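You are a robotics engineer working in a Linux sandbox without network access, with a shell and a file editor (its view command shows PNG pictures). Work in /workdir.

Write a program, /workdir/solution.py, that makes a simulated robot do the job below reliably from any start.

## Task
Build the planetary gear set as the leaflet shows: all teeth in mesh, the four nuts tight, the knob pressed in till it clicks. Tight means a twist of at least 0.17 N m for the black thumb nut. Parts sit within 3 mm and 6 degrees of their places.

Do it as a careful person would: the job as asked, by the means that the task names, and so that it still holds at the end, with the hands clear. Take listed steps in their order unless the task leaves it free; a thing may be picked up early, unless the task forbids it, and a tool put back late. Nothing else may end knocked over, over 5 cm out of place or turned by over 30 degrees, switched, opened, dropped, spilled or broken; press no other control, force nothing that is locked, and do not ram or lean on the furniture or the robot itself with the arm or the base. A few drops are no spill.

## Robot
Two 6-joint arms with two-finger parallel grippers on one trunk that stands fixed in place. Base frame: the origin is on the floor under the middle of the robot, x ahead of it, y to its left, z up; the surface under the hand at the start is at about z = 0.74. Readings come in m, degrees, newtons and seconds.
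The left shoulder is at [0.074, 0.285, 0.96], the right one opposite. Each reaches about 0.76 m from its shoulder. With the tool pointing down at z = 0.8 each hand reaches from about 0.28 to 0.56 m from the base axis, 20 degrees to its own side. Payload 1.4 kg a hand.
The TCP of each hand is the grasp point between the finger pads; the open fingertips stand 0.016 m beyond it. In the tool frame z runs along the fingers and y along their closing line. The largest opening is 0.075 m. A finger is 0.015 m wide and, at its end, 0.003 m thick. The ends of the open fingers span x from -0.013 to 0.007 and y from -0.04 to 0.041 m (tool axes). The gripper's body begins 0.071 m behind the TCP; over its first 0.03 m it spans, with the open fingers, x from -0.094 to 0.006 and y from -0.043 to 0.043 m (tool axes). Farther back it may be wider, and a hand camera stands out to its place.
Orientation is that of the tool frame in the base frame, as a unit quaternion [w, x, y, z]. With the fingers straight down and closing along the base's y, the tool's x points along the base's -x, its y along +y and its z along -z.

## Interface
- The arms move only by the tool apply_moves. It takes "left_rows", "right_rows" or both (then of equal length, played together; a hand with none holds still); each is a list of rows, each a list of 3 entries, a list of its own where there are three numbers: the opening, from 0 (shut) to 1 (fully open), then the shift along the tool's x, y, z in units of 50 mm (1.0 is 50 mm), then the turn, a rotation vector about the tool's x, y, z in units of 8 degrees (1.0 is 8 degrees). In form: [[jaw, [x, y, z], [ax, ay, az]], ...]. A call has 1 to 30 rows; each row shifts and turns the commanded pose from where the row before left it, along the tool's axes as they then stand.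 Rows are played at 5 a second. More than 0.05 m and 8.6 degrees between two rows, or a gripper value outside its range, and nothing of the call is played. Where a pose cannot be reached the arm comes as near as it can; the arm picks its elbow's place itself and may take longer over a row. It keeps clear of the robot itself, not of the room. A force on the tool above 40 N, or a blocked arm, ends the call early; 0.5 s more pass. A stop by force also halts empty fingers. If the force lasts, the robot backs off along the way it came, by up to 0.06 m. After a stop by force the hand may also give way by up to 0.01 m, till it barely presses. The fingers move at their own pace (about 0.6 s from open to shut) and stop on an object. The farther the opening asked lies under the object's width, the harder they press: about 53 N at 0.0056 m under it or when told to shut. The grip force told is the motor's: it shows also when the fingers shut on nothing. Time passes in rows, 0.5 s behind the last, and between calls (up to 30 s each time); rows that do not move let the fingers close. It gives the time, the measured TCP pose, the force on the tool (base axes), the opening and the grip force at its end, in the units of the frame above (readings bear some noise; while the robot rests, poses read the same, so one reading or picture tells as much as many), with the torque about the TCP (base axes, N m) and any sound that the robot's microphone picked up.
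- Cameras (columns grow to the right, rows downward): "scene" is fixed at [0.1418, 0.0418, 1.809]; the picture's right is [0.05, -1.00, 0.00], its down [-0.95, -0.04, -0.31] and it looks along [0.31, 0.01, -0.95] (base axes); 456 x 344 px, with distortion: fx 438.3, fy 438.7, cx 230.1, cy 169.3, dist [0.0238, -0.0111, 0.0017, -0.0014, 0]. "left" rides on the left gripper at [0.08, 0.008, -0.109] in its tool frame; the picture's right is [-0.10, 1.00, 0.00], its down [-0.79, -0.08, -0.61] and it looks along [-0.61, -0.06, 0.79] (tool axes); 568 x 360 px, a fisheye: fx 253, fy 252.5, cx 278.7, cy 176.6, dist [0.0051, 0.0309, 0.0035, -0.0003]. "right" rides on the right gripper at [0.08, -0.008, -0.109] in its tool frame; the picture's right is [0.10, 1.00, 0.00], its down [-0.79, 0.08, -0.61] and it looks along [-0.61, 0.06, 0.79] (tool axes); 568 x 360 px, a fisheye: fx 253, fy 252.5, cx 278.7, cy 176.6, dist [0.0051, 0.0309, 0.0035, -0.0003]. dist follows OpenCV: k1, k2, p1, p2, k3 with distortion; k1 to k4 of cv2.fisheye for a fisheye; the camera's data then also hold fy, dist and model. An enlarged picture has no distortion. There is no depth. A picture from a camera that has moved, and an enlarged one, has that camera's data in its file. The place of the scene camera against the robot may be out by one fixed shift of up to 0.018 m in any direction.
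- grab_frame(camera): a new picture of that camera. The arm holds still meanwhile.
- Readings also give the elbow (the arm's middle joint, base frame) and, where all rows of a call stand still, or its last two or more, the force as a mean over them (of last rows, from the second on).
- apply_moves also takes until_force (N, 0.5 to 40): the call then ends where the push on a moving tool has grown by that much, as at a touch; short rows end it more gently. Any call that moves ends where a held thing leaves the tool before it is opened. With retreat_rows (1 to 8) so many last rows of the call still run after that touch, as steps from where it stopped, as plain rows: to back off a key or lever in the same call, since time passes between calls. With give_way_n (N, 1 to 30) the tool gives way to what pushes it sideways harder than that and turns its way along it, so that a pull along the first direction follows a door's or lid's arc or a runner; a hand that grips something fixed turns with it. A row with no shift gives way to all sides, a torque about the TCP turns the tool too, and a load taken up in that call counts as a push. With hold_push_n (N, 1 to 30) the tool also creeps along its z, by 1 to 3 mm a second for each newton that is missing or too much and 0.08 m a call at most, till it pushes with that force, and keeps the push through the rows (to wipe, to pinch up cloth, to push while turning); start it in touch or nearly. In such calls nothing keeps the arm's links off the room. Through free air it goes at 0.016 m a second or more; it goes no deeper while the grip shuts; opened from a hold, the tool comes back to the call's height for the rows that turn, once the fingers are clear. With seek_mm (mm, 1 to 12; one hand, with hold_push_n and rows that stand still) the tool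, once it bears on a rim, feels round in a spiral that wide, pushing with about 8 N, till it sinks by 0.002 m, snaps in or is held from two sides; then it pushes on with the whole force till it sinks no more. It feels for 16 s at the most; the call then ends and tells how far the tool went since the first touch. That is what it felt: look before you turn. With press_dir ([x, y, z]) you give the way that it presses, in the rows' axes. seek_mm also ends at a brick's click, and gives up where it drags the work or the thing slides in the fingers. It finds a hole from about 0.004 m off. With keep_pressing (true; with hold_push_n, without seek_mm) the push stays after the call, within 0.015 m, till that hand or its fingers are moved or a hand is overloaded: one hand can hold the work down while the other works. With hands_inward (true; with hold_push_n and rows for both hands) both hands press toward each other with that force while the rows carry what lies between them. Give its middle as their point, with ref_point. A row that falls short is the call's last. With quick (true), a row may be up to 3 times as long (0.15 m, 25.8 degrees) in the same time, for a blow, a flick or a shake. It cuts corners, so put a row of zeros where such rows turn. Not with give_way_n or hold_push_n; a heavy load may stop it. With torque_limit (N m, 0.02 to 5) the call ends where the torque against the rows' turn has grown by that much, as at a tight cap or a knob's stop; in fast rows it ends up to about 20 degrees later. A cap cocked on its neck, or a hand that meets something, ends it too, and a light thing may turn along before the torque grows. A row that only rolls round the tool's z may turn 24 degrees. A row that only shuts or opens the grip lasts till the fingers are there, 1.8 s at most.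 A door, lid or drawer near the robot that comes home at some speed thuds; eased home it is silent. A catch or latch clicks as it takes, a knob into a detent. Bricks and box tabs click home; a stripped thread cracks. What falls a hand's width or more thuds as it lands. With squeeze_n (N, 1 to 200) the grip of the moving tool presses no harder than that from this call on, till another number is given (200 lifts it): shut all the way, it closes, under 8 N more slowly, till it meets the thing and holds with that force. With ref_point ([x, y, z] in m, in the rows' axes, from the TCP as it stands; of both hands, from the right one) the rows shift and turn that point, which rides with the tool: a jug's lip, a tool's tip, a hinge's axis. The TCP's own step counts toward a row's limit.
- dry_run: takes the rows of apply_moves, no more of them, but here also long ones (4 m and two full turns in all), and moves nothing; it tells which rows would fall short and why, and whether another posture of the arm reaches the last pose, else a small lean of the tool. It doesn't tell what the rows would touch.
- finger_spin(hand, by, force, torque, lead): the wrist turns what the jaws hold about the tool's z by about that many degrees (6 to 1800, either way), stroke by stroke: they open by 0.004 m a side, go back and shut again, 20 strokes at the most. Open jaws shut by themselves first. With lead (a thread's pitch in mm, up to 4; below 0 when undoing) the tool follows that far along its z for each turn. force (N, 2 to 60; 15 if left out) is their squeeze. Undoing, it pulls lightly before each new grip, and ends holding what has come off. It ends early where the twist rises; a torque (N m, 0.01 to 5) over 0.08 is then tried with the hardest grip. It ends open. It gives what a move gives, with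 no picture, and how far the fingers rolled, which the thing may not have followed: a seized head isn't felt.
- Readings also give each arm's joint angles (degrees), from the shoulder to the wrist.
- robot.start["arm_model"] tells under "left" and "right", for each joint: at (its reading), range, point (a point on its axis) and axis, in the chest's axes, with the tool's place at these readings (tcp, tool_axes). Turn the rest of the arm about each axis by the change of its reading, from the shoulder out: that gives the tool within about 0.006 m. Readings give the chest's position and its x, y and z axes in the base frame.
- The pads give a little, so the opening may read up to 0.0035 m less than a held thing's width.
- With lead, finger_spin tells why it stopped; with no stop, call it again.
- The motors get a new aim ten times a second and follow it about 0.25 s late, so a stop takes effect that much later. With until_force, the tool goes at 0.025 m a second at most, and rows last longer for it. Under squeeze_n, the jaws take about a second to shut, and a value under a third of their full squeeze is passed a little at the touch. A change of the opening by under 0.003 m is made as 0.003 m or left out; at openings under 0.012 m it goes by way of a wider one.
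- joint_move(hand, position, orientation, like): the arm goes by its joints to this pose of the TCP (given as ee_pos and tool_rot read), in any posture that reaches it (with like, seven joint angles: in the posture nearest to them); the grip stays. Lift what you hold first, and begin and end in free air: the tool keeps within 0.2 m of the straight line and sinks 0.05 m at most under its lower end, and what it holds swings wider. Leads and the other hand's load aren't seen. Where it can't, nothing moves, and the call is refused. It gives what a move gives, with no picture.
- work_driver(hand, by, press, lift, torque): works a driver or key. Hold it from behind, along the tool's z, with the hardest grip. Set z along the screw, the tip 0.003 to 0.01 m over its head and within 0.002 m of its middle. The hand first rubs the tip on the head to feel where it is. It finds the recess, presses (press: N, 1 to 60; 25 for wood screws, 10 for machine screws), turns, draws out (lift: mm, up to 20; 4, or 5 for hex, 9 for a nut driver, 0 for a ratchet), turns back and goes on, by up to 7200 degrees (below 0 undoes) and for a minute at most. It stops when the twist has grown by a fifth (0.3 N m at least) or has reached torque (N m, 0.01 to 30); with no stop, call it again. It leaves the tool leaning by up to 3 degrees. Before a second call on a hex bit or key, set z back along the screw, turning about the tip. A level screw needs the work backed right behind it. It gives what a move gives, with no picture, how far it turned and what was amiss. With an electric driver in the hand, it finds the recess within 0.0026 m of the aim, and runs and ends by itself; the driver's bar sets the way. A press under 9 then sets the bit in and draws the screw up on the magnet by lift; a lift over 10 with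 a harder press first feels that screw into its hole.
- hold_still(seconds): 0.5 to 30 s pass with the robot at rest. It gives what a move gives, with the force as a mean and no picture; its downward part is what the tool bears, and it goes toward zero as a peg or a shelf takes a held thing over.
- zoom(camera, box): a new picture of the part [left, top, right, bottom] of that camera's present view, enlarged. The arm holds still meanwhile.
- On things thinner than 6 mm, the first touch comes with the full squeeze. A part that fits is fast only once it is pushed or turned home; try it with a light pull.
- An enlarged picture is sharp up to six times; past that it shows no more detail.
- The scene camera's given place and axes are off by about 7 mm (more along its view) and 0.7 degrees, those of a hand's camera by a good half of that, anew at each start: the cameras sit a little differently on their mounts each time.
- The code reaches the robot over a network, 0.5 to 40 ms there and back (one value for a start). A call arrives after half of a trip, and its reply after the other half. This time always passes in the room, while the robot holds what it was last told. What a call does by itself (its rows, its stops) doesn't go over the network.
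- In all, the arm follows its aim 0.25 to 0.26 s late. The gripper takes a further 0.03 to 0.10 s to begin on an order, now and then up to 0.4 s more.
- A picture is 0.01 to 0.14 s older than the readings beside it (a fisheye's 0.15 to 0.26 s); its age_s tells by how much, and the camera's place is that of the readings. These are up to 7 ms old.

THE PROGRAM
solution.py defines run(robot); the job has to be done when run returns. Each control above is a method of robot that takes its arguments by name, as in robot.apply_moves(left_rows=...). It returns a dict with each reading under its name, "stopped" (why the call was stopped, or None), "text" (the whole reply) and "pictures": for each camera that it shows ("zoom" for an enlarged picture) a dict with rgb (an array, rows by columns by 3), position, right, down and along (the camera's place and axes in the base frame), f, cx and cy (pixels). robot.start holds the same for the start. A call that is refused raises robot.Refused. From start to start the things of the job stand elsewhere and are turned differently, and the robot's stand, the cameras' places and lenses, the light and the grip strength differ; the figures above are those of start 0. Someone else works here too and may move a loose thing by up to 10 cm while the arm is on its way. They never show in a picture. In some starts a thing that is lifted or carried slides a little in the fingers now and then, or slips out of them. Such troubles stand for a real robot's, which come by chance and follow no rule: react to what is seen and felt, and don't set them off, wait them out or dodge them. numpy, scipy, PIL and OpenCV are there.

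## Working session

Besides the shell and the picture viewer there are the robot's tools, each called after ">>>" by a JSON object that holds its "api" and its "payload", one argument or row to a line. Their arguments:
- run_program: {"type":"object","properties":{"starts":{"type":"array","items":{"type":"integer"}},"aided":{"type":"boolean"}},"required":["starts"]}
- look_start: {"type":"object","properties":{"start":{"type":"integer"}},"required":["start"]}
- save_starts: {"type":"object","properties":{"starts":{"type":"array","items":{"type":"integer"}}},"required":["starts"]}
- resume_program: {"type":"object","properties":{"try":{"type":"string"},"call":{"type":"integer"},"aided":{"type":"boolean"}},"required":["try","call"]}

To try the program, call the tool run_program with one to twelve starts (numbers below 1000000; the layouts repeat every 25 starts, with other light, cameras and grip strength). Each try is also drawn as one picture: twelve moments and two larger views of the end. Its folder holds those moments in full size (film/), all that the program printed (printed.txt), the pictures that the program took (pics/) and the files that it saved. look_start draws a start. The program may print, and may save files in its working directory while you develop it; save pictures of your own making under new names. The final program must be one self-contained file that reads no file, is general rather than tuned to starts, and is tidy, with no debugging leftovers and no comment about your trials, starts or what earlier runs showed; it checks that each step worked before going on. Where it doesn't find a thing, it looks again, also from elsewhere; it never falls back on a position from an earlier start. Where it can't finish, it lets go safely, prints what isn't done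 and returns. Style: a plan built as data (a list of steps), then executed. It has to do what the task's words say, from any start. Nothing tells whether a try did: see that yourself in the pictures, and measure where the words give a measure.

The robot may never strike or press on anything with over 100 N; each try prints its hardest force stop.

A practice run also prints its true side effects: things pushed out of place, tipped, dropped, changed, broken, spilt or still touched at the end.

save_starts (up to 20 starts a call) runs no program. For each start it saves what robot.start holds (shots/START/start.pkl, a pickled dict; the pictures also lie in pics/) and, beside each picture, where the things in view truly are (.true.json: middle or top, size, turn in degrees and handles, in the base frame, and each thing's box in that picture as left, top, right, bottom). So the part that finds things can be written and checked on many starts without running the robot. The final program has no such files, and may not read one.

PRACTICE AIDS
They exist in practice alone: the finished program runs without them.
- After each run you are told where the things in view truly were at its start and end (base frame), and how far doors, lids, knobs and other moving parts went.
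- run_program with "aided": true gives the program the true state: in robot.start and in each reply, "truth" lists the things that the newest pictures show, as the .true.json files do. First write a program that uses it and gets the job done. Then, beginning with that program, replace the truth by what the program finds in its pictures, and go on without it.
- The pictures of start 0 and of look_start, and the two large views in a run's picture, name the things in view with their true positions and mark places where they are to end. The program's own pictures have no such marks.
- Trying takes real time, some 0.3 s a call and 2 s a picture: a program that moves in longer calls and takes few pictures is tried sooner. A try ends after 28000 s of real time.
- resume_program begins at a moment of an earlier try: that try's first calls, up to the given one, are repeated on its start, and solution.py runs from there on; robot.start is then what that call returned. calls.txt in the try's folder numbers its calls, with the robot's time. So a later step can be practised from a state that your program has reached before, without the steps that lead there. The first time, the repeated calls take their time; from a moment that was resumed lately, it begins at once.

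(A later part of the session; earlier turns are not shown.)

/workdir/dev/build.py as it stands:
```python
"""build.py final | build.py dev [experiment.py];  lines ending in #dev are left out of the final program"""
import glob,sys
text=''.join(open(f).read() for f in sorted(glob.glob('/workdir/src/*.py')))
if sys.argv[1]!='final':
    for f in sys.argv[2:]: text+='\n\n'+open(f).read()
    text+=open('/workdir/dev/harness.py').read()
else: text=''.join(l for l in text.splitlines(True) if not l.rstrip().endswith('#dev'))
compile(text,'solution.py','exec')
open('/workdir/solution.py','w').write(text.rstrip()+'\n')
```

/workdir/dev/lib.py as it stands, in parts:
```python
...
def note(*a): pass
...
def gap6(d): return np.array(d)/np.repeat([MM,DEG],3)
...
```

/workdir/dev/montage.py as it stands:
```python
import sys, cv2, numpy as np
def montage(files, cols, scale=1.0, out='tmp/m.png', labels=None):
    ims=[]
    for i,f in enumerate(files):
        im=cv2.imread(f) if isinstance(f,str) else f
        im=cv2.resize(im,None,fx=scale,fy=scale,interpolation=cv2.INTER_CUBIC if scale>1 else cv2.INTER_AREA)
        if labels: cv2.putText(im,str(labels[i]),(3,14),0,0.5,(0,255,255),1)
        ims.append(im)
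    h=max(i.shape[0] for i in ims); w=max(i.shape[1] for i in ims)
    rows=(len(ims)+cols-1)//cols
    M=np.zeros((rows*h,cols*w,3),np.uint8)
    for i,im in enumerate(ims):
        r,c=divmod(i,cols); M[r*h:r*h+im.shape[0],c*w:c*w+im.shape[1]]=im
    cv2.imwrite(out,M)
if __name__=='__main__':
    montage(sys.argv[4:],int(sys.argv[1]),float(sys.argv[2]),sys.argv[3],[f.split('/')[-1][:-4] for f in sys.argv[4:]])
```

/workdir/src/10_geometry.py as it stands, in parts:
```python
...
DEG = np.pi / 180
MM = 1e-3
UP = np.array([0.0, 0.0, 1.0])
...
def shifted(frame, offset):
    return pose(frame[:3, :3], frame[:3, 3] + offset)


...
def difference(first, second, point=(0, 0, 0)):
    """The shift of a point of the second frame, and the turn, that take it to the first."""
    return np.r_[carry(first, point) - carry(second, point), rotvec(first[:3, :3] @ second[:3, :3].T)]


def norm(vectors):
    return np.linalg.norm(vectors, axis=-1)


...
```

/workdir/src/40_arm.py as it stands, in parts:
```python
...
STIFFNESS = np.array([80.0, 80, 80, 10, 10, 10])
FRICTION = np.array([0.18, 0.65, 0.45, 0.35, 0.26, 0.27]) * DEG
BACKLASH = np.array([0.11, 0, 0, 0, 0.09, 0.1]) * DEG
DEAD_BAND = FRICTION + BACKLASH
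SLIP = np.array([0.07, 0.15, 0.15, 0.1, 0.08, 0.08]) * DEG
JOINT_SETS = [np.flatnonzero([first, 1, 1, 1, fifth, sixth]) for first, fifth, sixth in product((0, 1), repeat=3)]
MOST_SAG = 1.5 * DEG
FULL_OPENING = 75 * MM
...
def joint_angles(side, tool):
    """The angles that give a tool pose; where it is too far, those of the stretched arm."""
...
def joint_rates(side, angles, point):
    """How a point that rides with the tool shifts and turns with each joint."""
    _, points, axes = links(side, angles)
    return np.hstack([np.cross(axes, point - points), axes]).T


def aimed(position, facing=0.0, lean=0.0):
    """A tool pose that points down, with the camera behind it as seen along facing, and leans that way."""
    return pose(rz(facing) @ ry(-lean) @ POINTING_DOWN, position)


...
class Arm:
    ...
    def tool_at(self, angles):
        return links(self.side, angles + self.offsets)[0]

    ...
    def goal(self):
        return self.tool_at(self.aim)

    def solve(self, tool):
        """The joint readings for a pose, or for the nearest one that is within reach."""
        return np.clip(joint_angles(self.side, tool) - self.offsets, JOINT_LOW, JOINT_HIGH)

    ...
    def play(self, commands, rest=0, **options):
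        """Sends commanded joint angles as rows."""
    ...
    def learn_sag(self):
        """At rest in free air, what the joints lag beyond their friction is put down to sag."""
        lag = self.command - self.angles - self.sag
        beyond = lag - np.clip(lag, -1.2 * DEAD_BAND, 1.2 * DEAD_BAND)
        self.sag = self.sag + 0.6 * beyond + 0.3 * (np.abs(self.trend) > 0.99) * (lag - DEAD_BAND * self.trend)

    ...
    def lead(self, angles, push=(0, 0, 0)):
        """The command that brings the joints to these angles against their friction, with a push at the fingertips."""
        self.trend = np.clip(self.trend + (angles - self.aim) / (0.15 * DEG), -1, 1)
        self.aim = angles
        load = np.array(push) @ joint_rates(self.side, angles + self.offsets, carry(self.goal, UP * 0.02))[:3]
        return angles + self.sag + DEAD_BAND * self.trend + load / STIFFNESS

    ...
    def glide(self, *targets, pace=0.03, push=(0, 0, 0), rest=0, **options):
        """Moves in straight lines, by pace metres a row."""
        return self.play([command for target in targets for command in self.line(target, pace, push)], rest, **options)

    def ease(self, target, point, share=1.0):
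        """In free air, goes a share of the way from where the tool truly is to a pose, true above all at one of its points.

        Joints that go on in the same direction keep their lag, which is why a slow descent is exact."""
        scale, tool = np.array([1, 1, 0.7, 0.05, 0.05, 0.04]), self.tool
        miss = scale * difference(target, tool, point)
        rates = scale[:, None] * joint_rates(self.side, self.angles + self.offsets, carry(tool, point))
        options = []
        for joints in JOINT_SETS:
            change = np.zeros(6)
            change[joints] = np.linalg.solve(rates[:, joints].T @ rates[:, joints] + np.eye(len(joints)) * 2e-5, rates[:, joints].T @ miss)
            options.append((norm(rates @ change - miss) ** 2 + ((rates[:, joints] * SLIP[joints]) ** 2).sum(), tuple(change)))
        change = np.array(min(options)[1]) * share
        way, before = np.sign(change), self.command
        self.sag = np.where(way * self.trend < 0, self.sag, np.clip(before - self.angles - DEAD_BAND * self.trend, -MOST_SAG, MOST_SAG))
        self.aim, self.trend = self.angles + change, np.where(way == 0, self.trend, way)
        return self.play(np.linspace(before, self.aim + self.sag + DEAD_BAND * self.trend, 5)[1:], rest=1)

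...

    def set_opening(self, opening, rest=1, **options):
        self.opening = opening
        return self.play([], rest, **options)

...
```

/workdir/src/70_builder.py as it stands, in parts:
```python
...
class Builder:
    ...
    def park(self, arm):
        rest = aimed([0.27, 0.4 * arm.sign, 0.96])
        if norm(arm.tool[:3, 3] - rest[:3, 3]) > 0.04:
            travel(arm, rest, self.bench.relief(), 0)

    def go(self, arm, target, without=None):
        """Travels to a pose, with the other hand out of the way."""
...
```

```bash
cd /workdir; python - <<'E'
p='src/40_arm.py'; s=open(p).read()
a=s.index('    def ease('); b=s.index('    def set_opening(')
s=s[:a]+'''    def settle(self, target, point, tolerance, tries=4):
        """Brings a point of the tool to where the target pose has it, and returns how far off it is sideways.

        The arm comes slowly from a little above, so that each joint is dragged the same way and lags alike every time."""
        end = self.solve(target)
        run = end - self.solve(shifted(target, UP * 7 * MM))
        run = np.where(RUN_UP_WAYS == 0, np.sign(run), RUN_UP_WAYS) * np.maximum(np.abs(run), 0.6 * DEG)
        for attempt in range(tries):
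            back = np.linspace(self.aim, end - run, int(norm(self.goal[:3, 3] - self.tool_at(end - run)[:3, 3]) / (3 * MM)) + 3)
            if not self.play([self.lead(angles) for angles in (*back[1:], *(end - run * np.linspace(1, 0, 18)[:, None] ** 1.3))], rest=1):
                return np.inf
            miss = difference(target, self.tool, point)
            note("   settle", gap6(miss))  #dev
            if norm(miss * [1, 1, 0.4, 0.04, 0.04, 0.03]) < tolerance * (1 + 0.15 * attempt) or attempt == tries - 1:
                return norm(miss[:2])
            self.sag = np.clip(self.sag + (0.6 if attempt else 0.9) * (end - self.angles), -MOST_SAG, MOST_SAG)

'''+s[b:]
s=s.replace("JOINT_SETS = [np.flatnonzero([first, 1, 1, 1, fifth, sixth]) for first, fifth, sixth in product((0, 1), repeat=3)]\n","RUN_UP_WAYS = np.array([1, 0, 0, 0, 1, 1])\n")
s=s.replace("SLIP = np.array([0.07, 0.15, 0.15, 0.1, 0.08, 0.08]) * DEG\n","")
s=s.replace("FRICTION = np.array([0.18, 0.65, 0.45, 0.35, 0.26, 0.27]) * DEG","FRICTION = np.array([0.15, 0.7, 0.38, 0.25, 0.27, 0.3]) * DEG")
s=s.replace("self.sag = self.sag + 0.6 * beyond + 0.3 * (np.abs(self.trend) > 0.99) * (lag - DEAD_BAND * self.trend)","self.sag = self.sag + 0.3 * beyond + 0.2 * (np.abs(self.trend) > 0.99) * (lag - DEAD_BAND * self.trend)")
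open(p,'w').write(s)
E
cd dev; python - <<'E'
from lib import *
for side,p in (('right',[.3,-.02,.83]),('left',[.3,.02,.83])):
    q=joint_angles(side,aimed(p,0.7*(1 if side=='right' else -1))); print(joint_rates(side,q,np.array(p)-UP*.03)[:3].round(3))
E
cd ..; cat > exp/e5.py <<'E'
def experiment(robot):
    b = Builder(robot); arm = b.arms[1]
    b.park(b.arms[0]); b.park(arm)
    rng = np.random.default_rng(2); point = UP * 0.03
    for k, (x, y, z, f, l) in enumerate([(0.30, -0.02, 0.83, 0.7, 0), (0.33, 0.04, 0.83, 0.0, 0), (0.28, -0.04, 0.83, 1.5, 0), (0.52, -0.3, 0.83, 0, 0), (0.57, -0.2, 0.83, 0.1, 15), (0.34, 0.0, 0.83, 0.7, 20)]):
        T = aimed([x, y, z], f, l * DEG)
        b.go(arm, shifted(T, UP * 0.008))
        note("go", gap6(difference(shifted(T, UP * 0.008), arm.tool, point)))
        arm.settle(T, point, 0, 4)
        arm.glide(shifted(T, -UP * 0.005), pace=0.0007, rest=1)
        note("on", gap6(difference(shifted(T, -UP * 0.005), arm.tool, point)))
E
python dev/build.py dev exp/e5.py
```

```text
[[-0.28  -0.106 -0.245 -0.179  0.147 -0.028]
 [ 0.24  -0.12  -0.276 -0.202 -0.13   0.034]
 [ 0.    -0.349 -0.188  0.044 -0.006  0.   ]]
[[ 0.28  -0.106 -0.245 -0.179 -0.147  0.028]
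 [ 0.24   0.12   0.276  0.202 -0.13   0.034]
 [-0.    -0.349 -0.188  0.044  0.006 -0.   ]]
```

>>> {"api": "run_program", "payload": {
  "starts": [2,0]
}}

```text
start 2: the program ran to its end; ended at 165 s after 40 calls; force stops 0; side effects: none; picture: runs/022_start2/film.png
truly, at the start (base frame, m): gear base middle [0.484, 0.109, 0.769], turned -88.0 degrees; ring gear middle [0.481, 0.494, 0.754], turned -33.0 degrees; sun gear middle [0.439, 0.279, 0.758], turned 105.0 degrees; cross bridge middle [0.575, 0.303, 0.751], turned -154.0 degrees; brass bushing middle [0.431, -0.111, 0.759], turned 156.0 degrees; planet gear middle [0.532, -0.021, 0.758], turned -1.0 degrees; brass bushing middle [0.492, -0.305, 0.759], turned -74.0 degrees; planet gear middle [0.512, -0.1, 0.758], turned -78.0 degrees; brass bushing middle [0.428, -0.158, 0.759], turned -79.0 degrees; planet gear middle [0.555, -0.206, 0.758], turned -68.0 degrees; brass bushing middle [0.491, -0.278, 0.759], turned -90.0 degrees; planet gear middle [0.545, -0.311, 0.758], turned 118.0 degrees; black thumb nut middle [0.565, -0.07, 0.753], turned -143.0 degrees; black thumb nut middle [0.434, -0.041, 0.753], turned -70.0 degrees; black thumb nut middle [0.442, -0.231, 0.753], turned -145.0 degrees; black thumb nut middle [0.451, -0.284, 0.753], turned 86.0 degrees
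truly, at the end (base frame, m): gear base middle [0.484, 0.109, 0.769], turned -88.0 degrees; ring gear middle [0.481, 0.494, 0.754], turned -33.0 degrees; sun gear middle [0.439, 0.279, 0.758], turned 105.0 degrees; cross bridge middle [0.575, 0.303, 0.751], turned -154.0 degrees; brass bushing middle [0.431, -0.111, 0.759], turned 156.0 degrees; planet gear middle [0.532, -0.021, 0.758], turned -1.0 degrees; brass bushing middle [0.492, -0.305, 0.759], turned -74.0 degrees; planet gear middle [0.512, -0.1, 0.758], turned -78.0 degrees; brass bushing middle [0.428, -0.158, 0.759], turned -79.0 degrees; planet gear middle [0.555, -0.206, 0.758], turned -68.0 degrees; brass bushing middle [0.491, -0.278, 0.759], turned -90.0 degrees; planet gear middle [0.545, -0.311, 0.758], turned 118.0 degrees; black thumb nut middle [0.565, -0.07, 0.753], turned -143.0 degrees; black thumb nut middle [0.434, -0.041, 0.753], turned -70.0 degrees; black thumb nut middle [0.442, -0.231, 0.753], turned -145.0 degrees; black thumb nut middle [0.451, -0.284, 0.753], turned 86.0 degrees
calls 41 wall 116 cpu 1

start 0: the program ran to its end; ended at 163 s after 40 calls; force stops 0; side effects: none; picture: runs/022_start0/film.png
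truly, at the start (base frame, m): gear base middle [0.513, -0.01, 0.769], turned -9.0 degrees; ring gear middle [0.421, 0.398, 0.754], turned -142.0 degrees; sun gear middle [0.508, 0.169, 0.758], turned 133.0 degrees; cross bridge middle [0.527, 0.249, 0.751], turned 91.0 degrees; brass bushing middle [0.497, -0.128, 0.759], turned 106.0 degrees; planet gear middle [0.555, -0.162, 0.758], turned -90.0 degrees; brass bushing middle [0.598, -0.144, 0.753], turned 33.0 degrees; planet gear middle [0.582, -0.223, 0.758], turned -21.0 degrees; brass bushing middle [0.524, -0.392, 0.759], turned -174.0 degrees; planet gear middle [0.586, -0.298, 0.758], turned -154.0 degrees; brass bushing middle [0.479, -0.219, 0.759], turned 120.0 degrees; planet gear middle [0.569, -0.369, 0.758], turned 11.0 degrees; black thumb nut middle [0.459, -0.157, 0.753], turned 65.0 degrees; black thumb nut middle [0.444, -0.276, 0.753], turned 93.0 degrees; black thumb nut middle [0.497, -0.271, 0.753], turned -51.0 degrees; black thumb nut middle [0.481, -0.429, 0.75], turned 123.0 degrees
truly, at the end (base frame, m): gear base middle [0.513, -0.01, 0.769], turned -9.0 degrees; ring gear middle [0.421, 0.398, 0.754], turned -142.0 degrees; sun gear middle [0.508, 0.169, 0.758], turned 133.0 degrees; cross bridge middle [0.527, 0.249, 0.751], turned 91.0 degrees; brass bushing middle [0.497, -0.128, 0.759], turned 106.0 degrees; planet gear middle [0.555, -0.162, 0.758], turned -90.0 degrees; brass bushing middle [0.598, -0.144, 0.753], turned 33.0 degrees; planet gear middle [0.582, -0.223, 0.758], turned -21.0 degrees; brass bushing middle [0.524, -0.392, 0.759], turned -174.0 degrees; planet gear middle [0.586, -0.298, 0.758], turned -154.0 degrees; brass bushing middle [0.479, -0.219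, 0.759], turned 120.0 degrees; planet gear middle [0.569, -0.369, 0.758], turned 11.0 degrees; black thumb nut middle [0.459, -0.157, 0.753], turned 65.0 degrees; black thumb nut middle [0.444, -0.276, 0.753], turned 93.0 degrees; black thumb nut middle [0.497, -0.271, 0.753], turned -51.0 degrees; black thumb nut middle [0.481, -0.429, 0.75], turned 123.0 degrees
calls 41 wall 116 cpu 1
```

```bash
cd /workdir; paste <(cut -c1-60 runs/022_start2/notes.txt) <(cut -c1-60 runs/022_start0/notes.txt) | column -t -s$'\t'
```

```text
bash: column: command not found
```

```bash
cd /workdir; paste <(cut -c1-60 runs/022_start2/notes.txt) <(cut -c1-60 runs/022_start0/notes.txt) | expand -t 52
```

```text
5 go [1.3 0.7 0.9 0.2 0.1 -0.2]                     5 go [0.5 -1.7 1.4 -0.2 -0.3 0.2]
6    settle [0.9 -0.5 0.2 -0.2 -0.3 0.1]            6    settle [0.9 2.0 0.5 0.0 -0.4 0.0]
7    settle [0.6 -0.2 0.5 0.3 0.3 -0.3]             7    settle [0.4 0.4 0.9 0.2 0.1 -0.2]
8    settle [-0.2 -1.0 -1.4 -0.3 -0.2 0.1]          8    settle [1.0 -0.6 -0.5 0.0 -0.3 -0.1]
9    settle [-0.3 -0.1 0.8 0.1 0.1 -0.2]            9    settle [-1.4 -2.4 -0.9 -0.2 0.5 -0.1]
10 on [-1.0 -1.0 0.4 0.1 0.1 -0.2]                  10 on [-1.8 -2.8 -1.7 -0.2 0.6 -0.1]
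11 go [-2.7 -0.8 0.9 0.4 0.3 -0.0]                  11 go [-3.9 -3.1 -0.6 -0.1 0.6 0.0]
12    settle [0.5 0.6 2.0 0.0 -0.3 -0.1]            12    settle [1.2 0.4 1.6 0.4 -0.1 -0.1]
13    settle [0.2 -0.8 -1.8 0.0 0.3 0.1]            13    settle [-1.0 -0.8 -1.4 -0.2 0.4 0.3]
14    settle [0.4 0.7 -0.9 0.1 0.1 0.0]             14    settle [0.5 1.7 0.2 0.2 -0.2 -0.2]
15    settle [0.6 1.7 1.6 0.3 -0.1 -0.0]            15    settle [-0.8 -1.7 -0.2 -0.2 0.3 0.3]
16 on [-0.2 0.8 -0.7 0.2 -0.1 -0.0]                 16 on [0.1 -1.2 -0.9 -0.1 0.3 0.3]
17 go [-0.5 1.4 -0.2 0.1 0.3 0.1]                   17 go [-1.9 -1.3 -0.7 -0.0 0.4 0.2]
18    settle [0.8 1.3 0.9 -0.0 -0.2 0.2]            18    settle [-0.2 -0.9 0.2 -0.3 0.0 -0.2]
19    settle [0.5 -0.3 0.3 -0.0 0.0 0.0]            19    settle [0.2 1.0 0.7 0.3 -0.1 0.3]
20    settle [-0.1 -0.2 -0.1 0.0 -0.0 -0.3]         20    settle [0.1 0.2 -0.7 -0.1 -0.0 -0.1]
21    settle [-0.3 -0.5 -0.3 -0.1 0.1 0.0]          21    settle [-0.4 -0.6 -1.0 -0.1 -0.2 0.1]
22 on [0.6 0.7 -1.0 0.1 -0.0 0.1]                   22 on [-0.4 -0.9 -1.3 -0.0 -0.2 0.1]
23 go [-1.1 1.0 -3.2 0.4 0.7 0.2]                   23 go [-1.0 -1.0 1.1 0.4 -0.3 0.4]
24    settle [0.3 -0.6 -0.3 -0.3 0.0 0.1]           24    settle [1.2 -0.4 2.6 0.1 -0.2 0.2]
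25    settle [1.6 0.1 3.1 0.1 -0.3 -0.1]            25    settle [-0.1 -0.7 -0.3 -0.3 0.1 -0.2]
26    settle [-2.4 0.1 -4.3 0.0 0.4 0.3]            26    settle [1.4 0.6 0.3 0.0 -0.1 0.3]
27    settle [0.4 0.4 0.7 0.1 -0.1 0.1]             27    settle [-0.3 0.4 0.4 -0.1 0.1 -0.3]
28 on [1.7 0.0 1.5 0.1 -0.2 0.1]                    28 on [1.1 -0.6 0.2 -0.1 -0.1 -0.4]
29 go [0.7 -0.4 -0.4 0.1 0.1 0.1]                   29 go [1.1 -1.9 1.8 0.0 -0.3 -0.1]
30    settle [-0.9 0.2 -3.1 0.1 0.3 0.0]            30    settle [0.0 0.2 2.9 0.2 0.0 0.1]
31    settle [0.3 0.5 -0.4 -0.2 0.0 -0.1]           31    settle [-0.5 0.6 -2.8 -0.3 0.3 -0.3]
32    settle [-0.8 -0.6 0.3 0.1 0.1 0.1]            32    settle [0.1 0.0 -0.9 -0.0 0.0 -0.2]
33    settle [0.4 -1.1 -0.4 0.2 -0.2 -0.3]          33    settle [0.9 -0.5 1.4 -0.1 -0.3 0.1]
34 on [2.4 -0.6 2.8 0.3 -0.4 -0.3]                  34 on [1.3 -0.4 0.6 0.2 -0.3 0.1]
35 go [1.3 1.1 -1.3 0.3 -0.0 -0.1]                  35 go [-0.6 -0.2 -1.0 0.2 -0.0 0.1]
36    settle [-0.6 -0.6 1.7 0.1 -0.1 -0.2]          36    settle [1.2 0.7 1.8 0.5 -0.5 0.0]
37    settle [-0.5 -0.2 -1.4 -0.1 -0.0 -0.1]        37    settle [-0.6 -1.2 -1.4 -0.3 0.3 -0.2]
38    settle [-0.7 0.2 -0.1 0.1 0.1 0.1]            38    settle [-0.8 -1.1 -0.2 -0.1 0.1 0.2]
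39    settle [2.0 -0.0 0.2 0.4 -0.3 -0.0]           39    settle [-0.1 -0.8 -1.8 -0.1 0.1 -0.3]
40 on [1.1 -0.9 1.1 0.2 -0.0 -0.0]                  40 on [0.3 -1.0 -0.9 0.0 0.0 -0.3]
```

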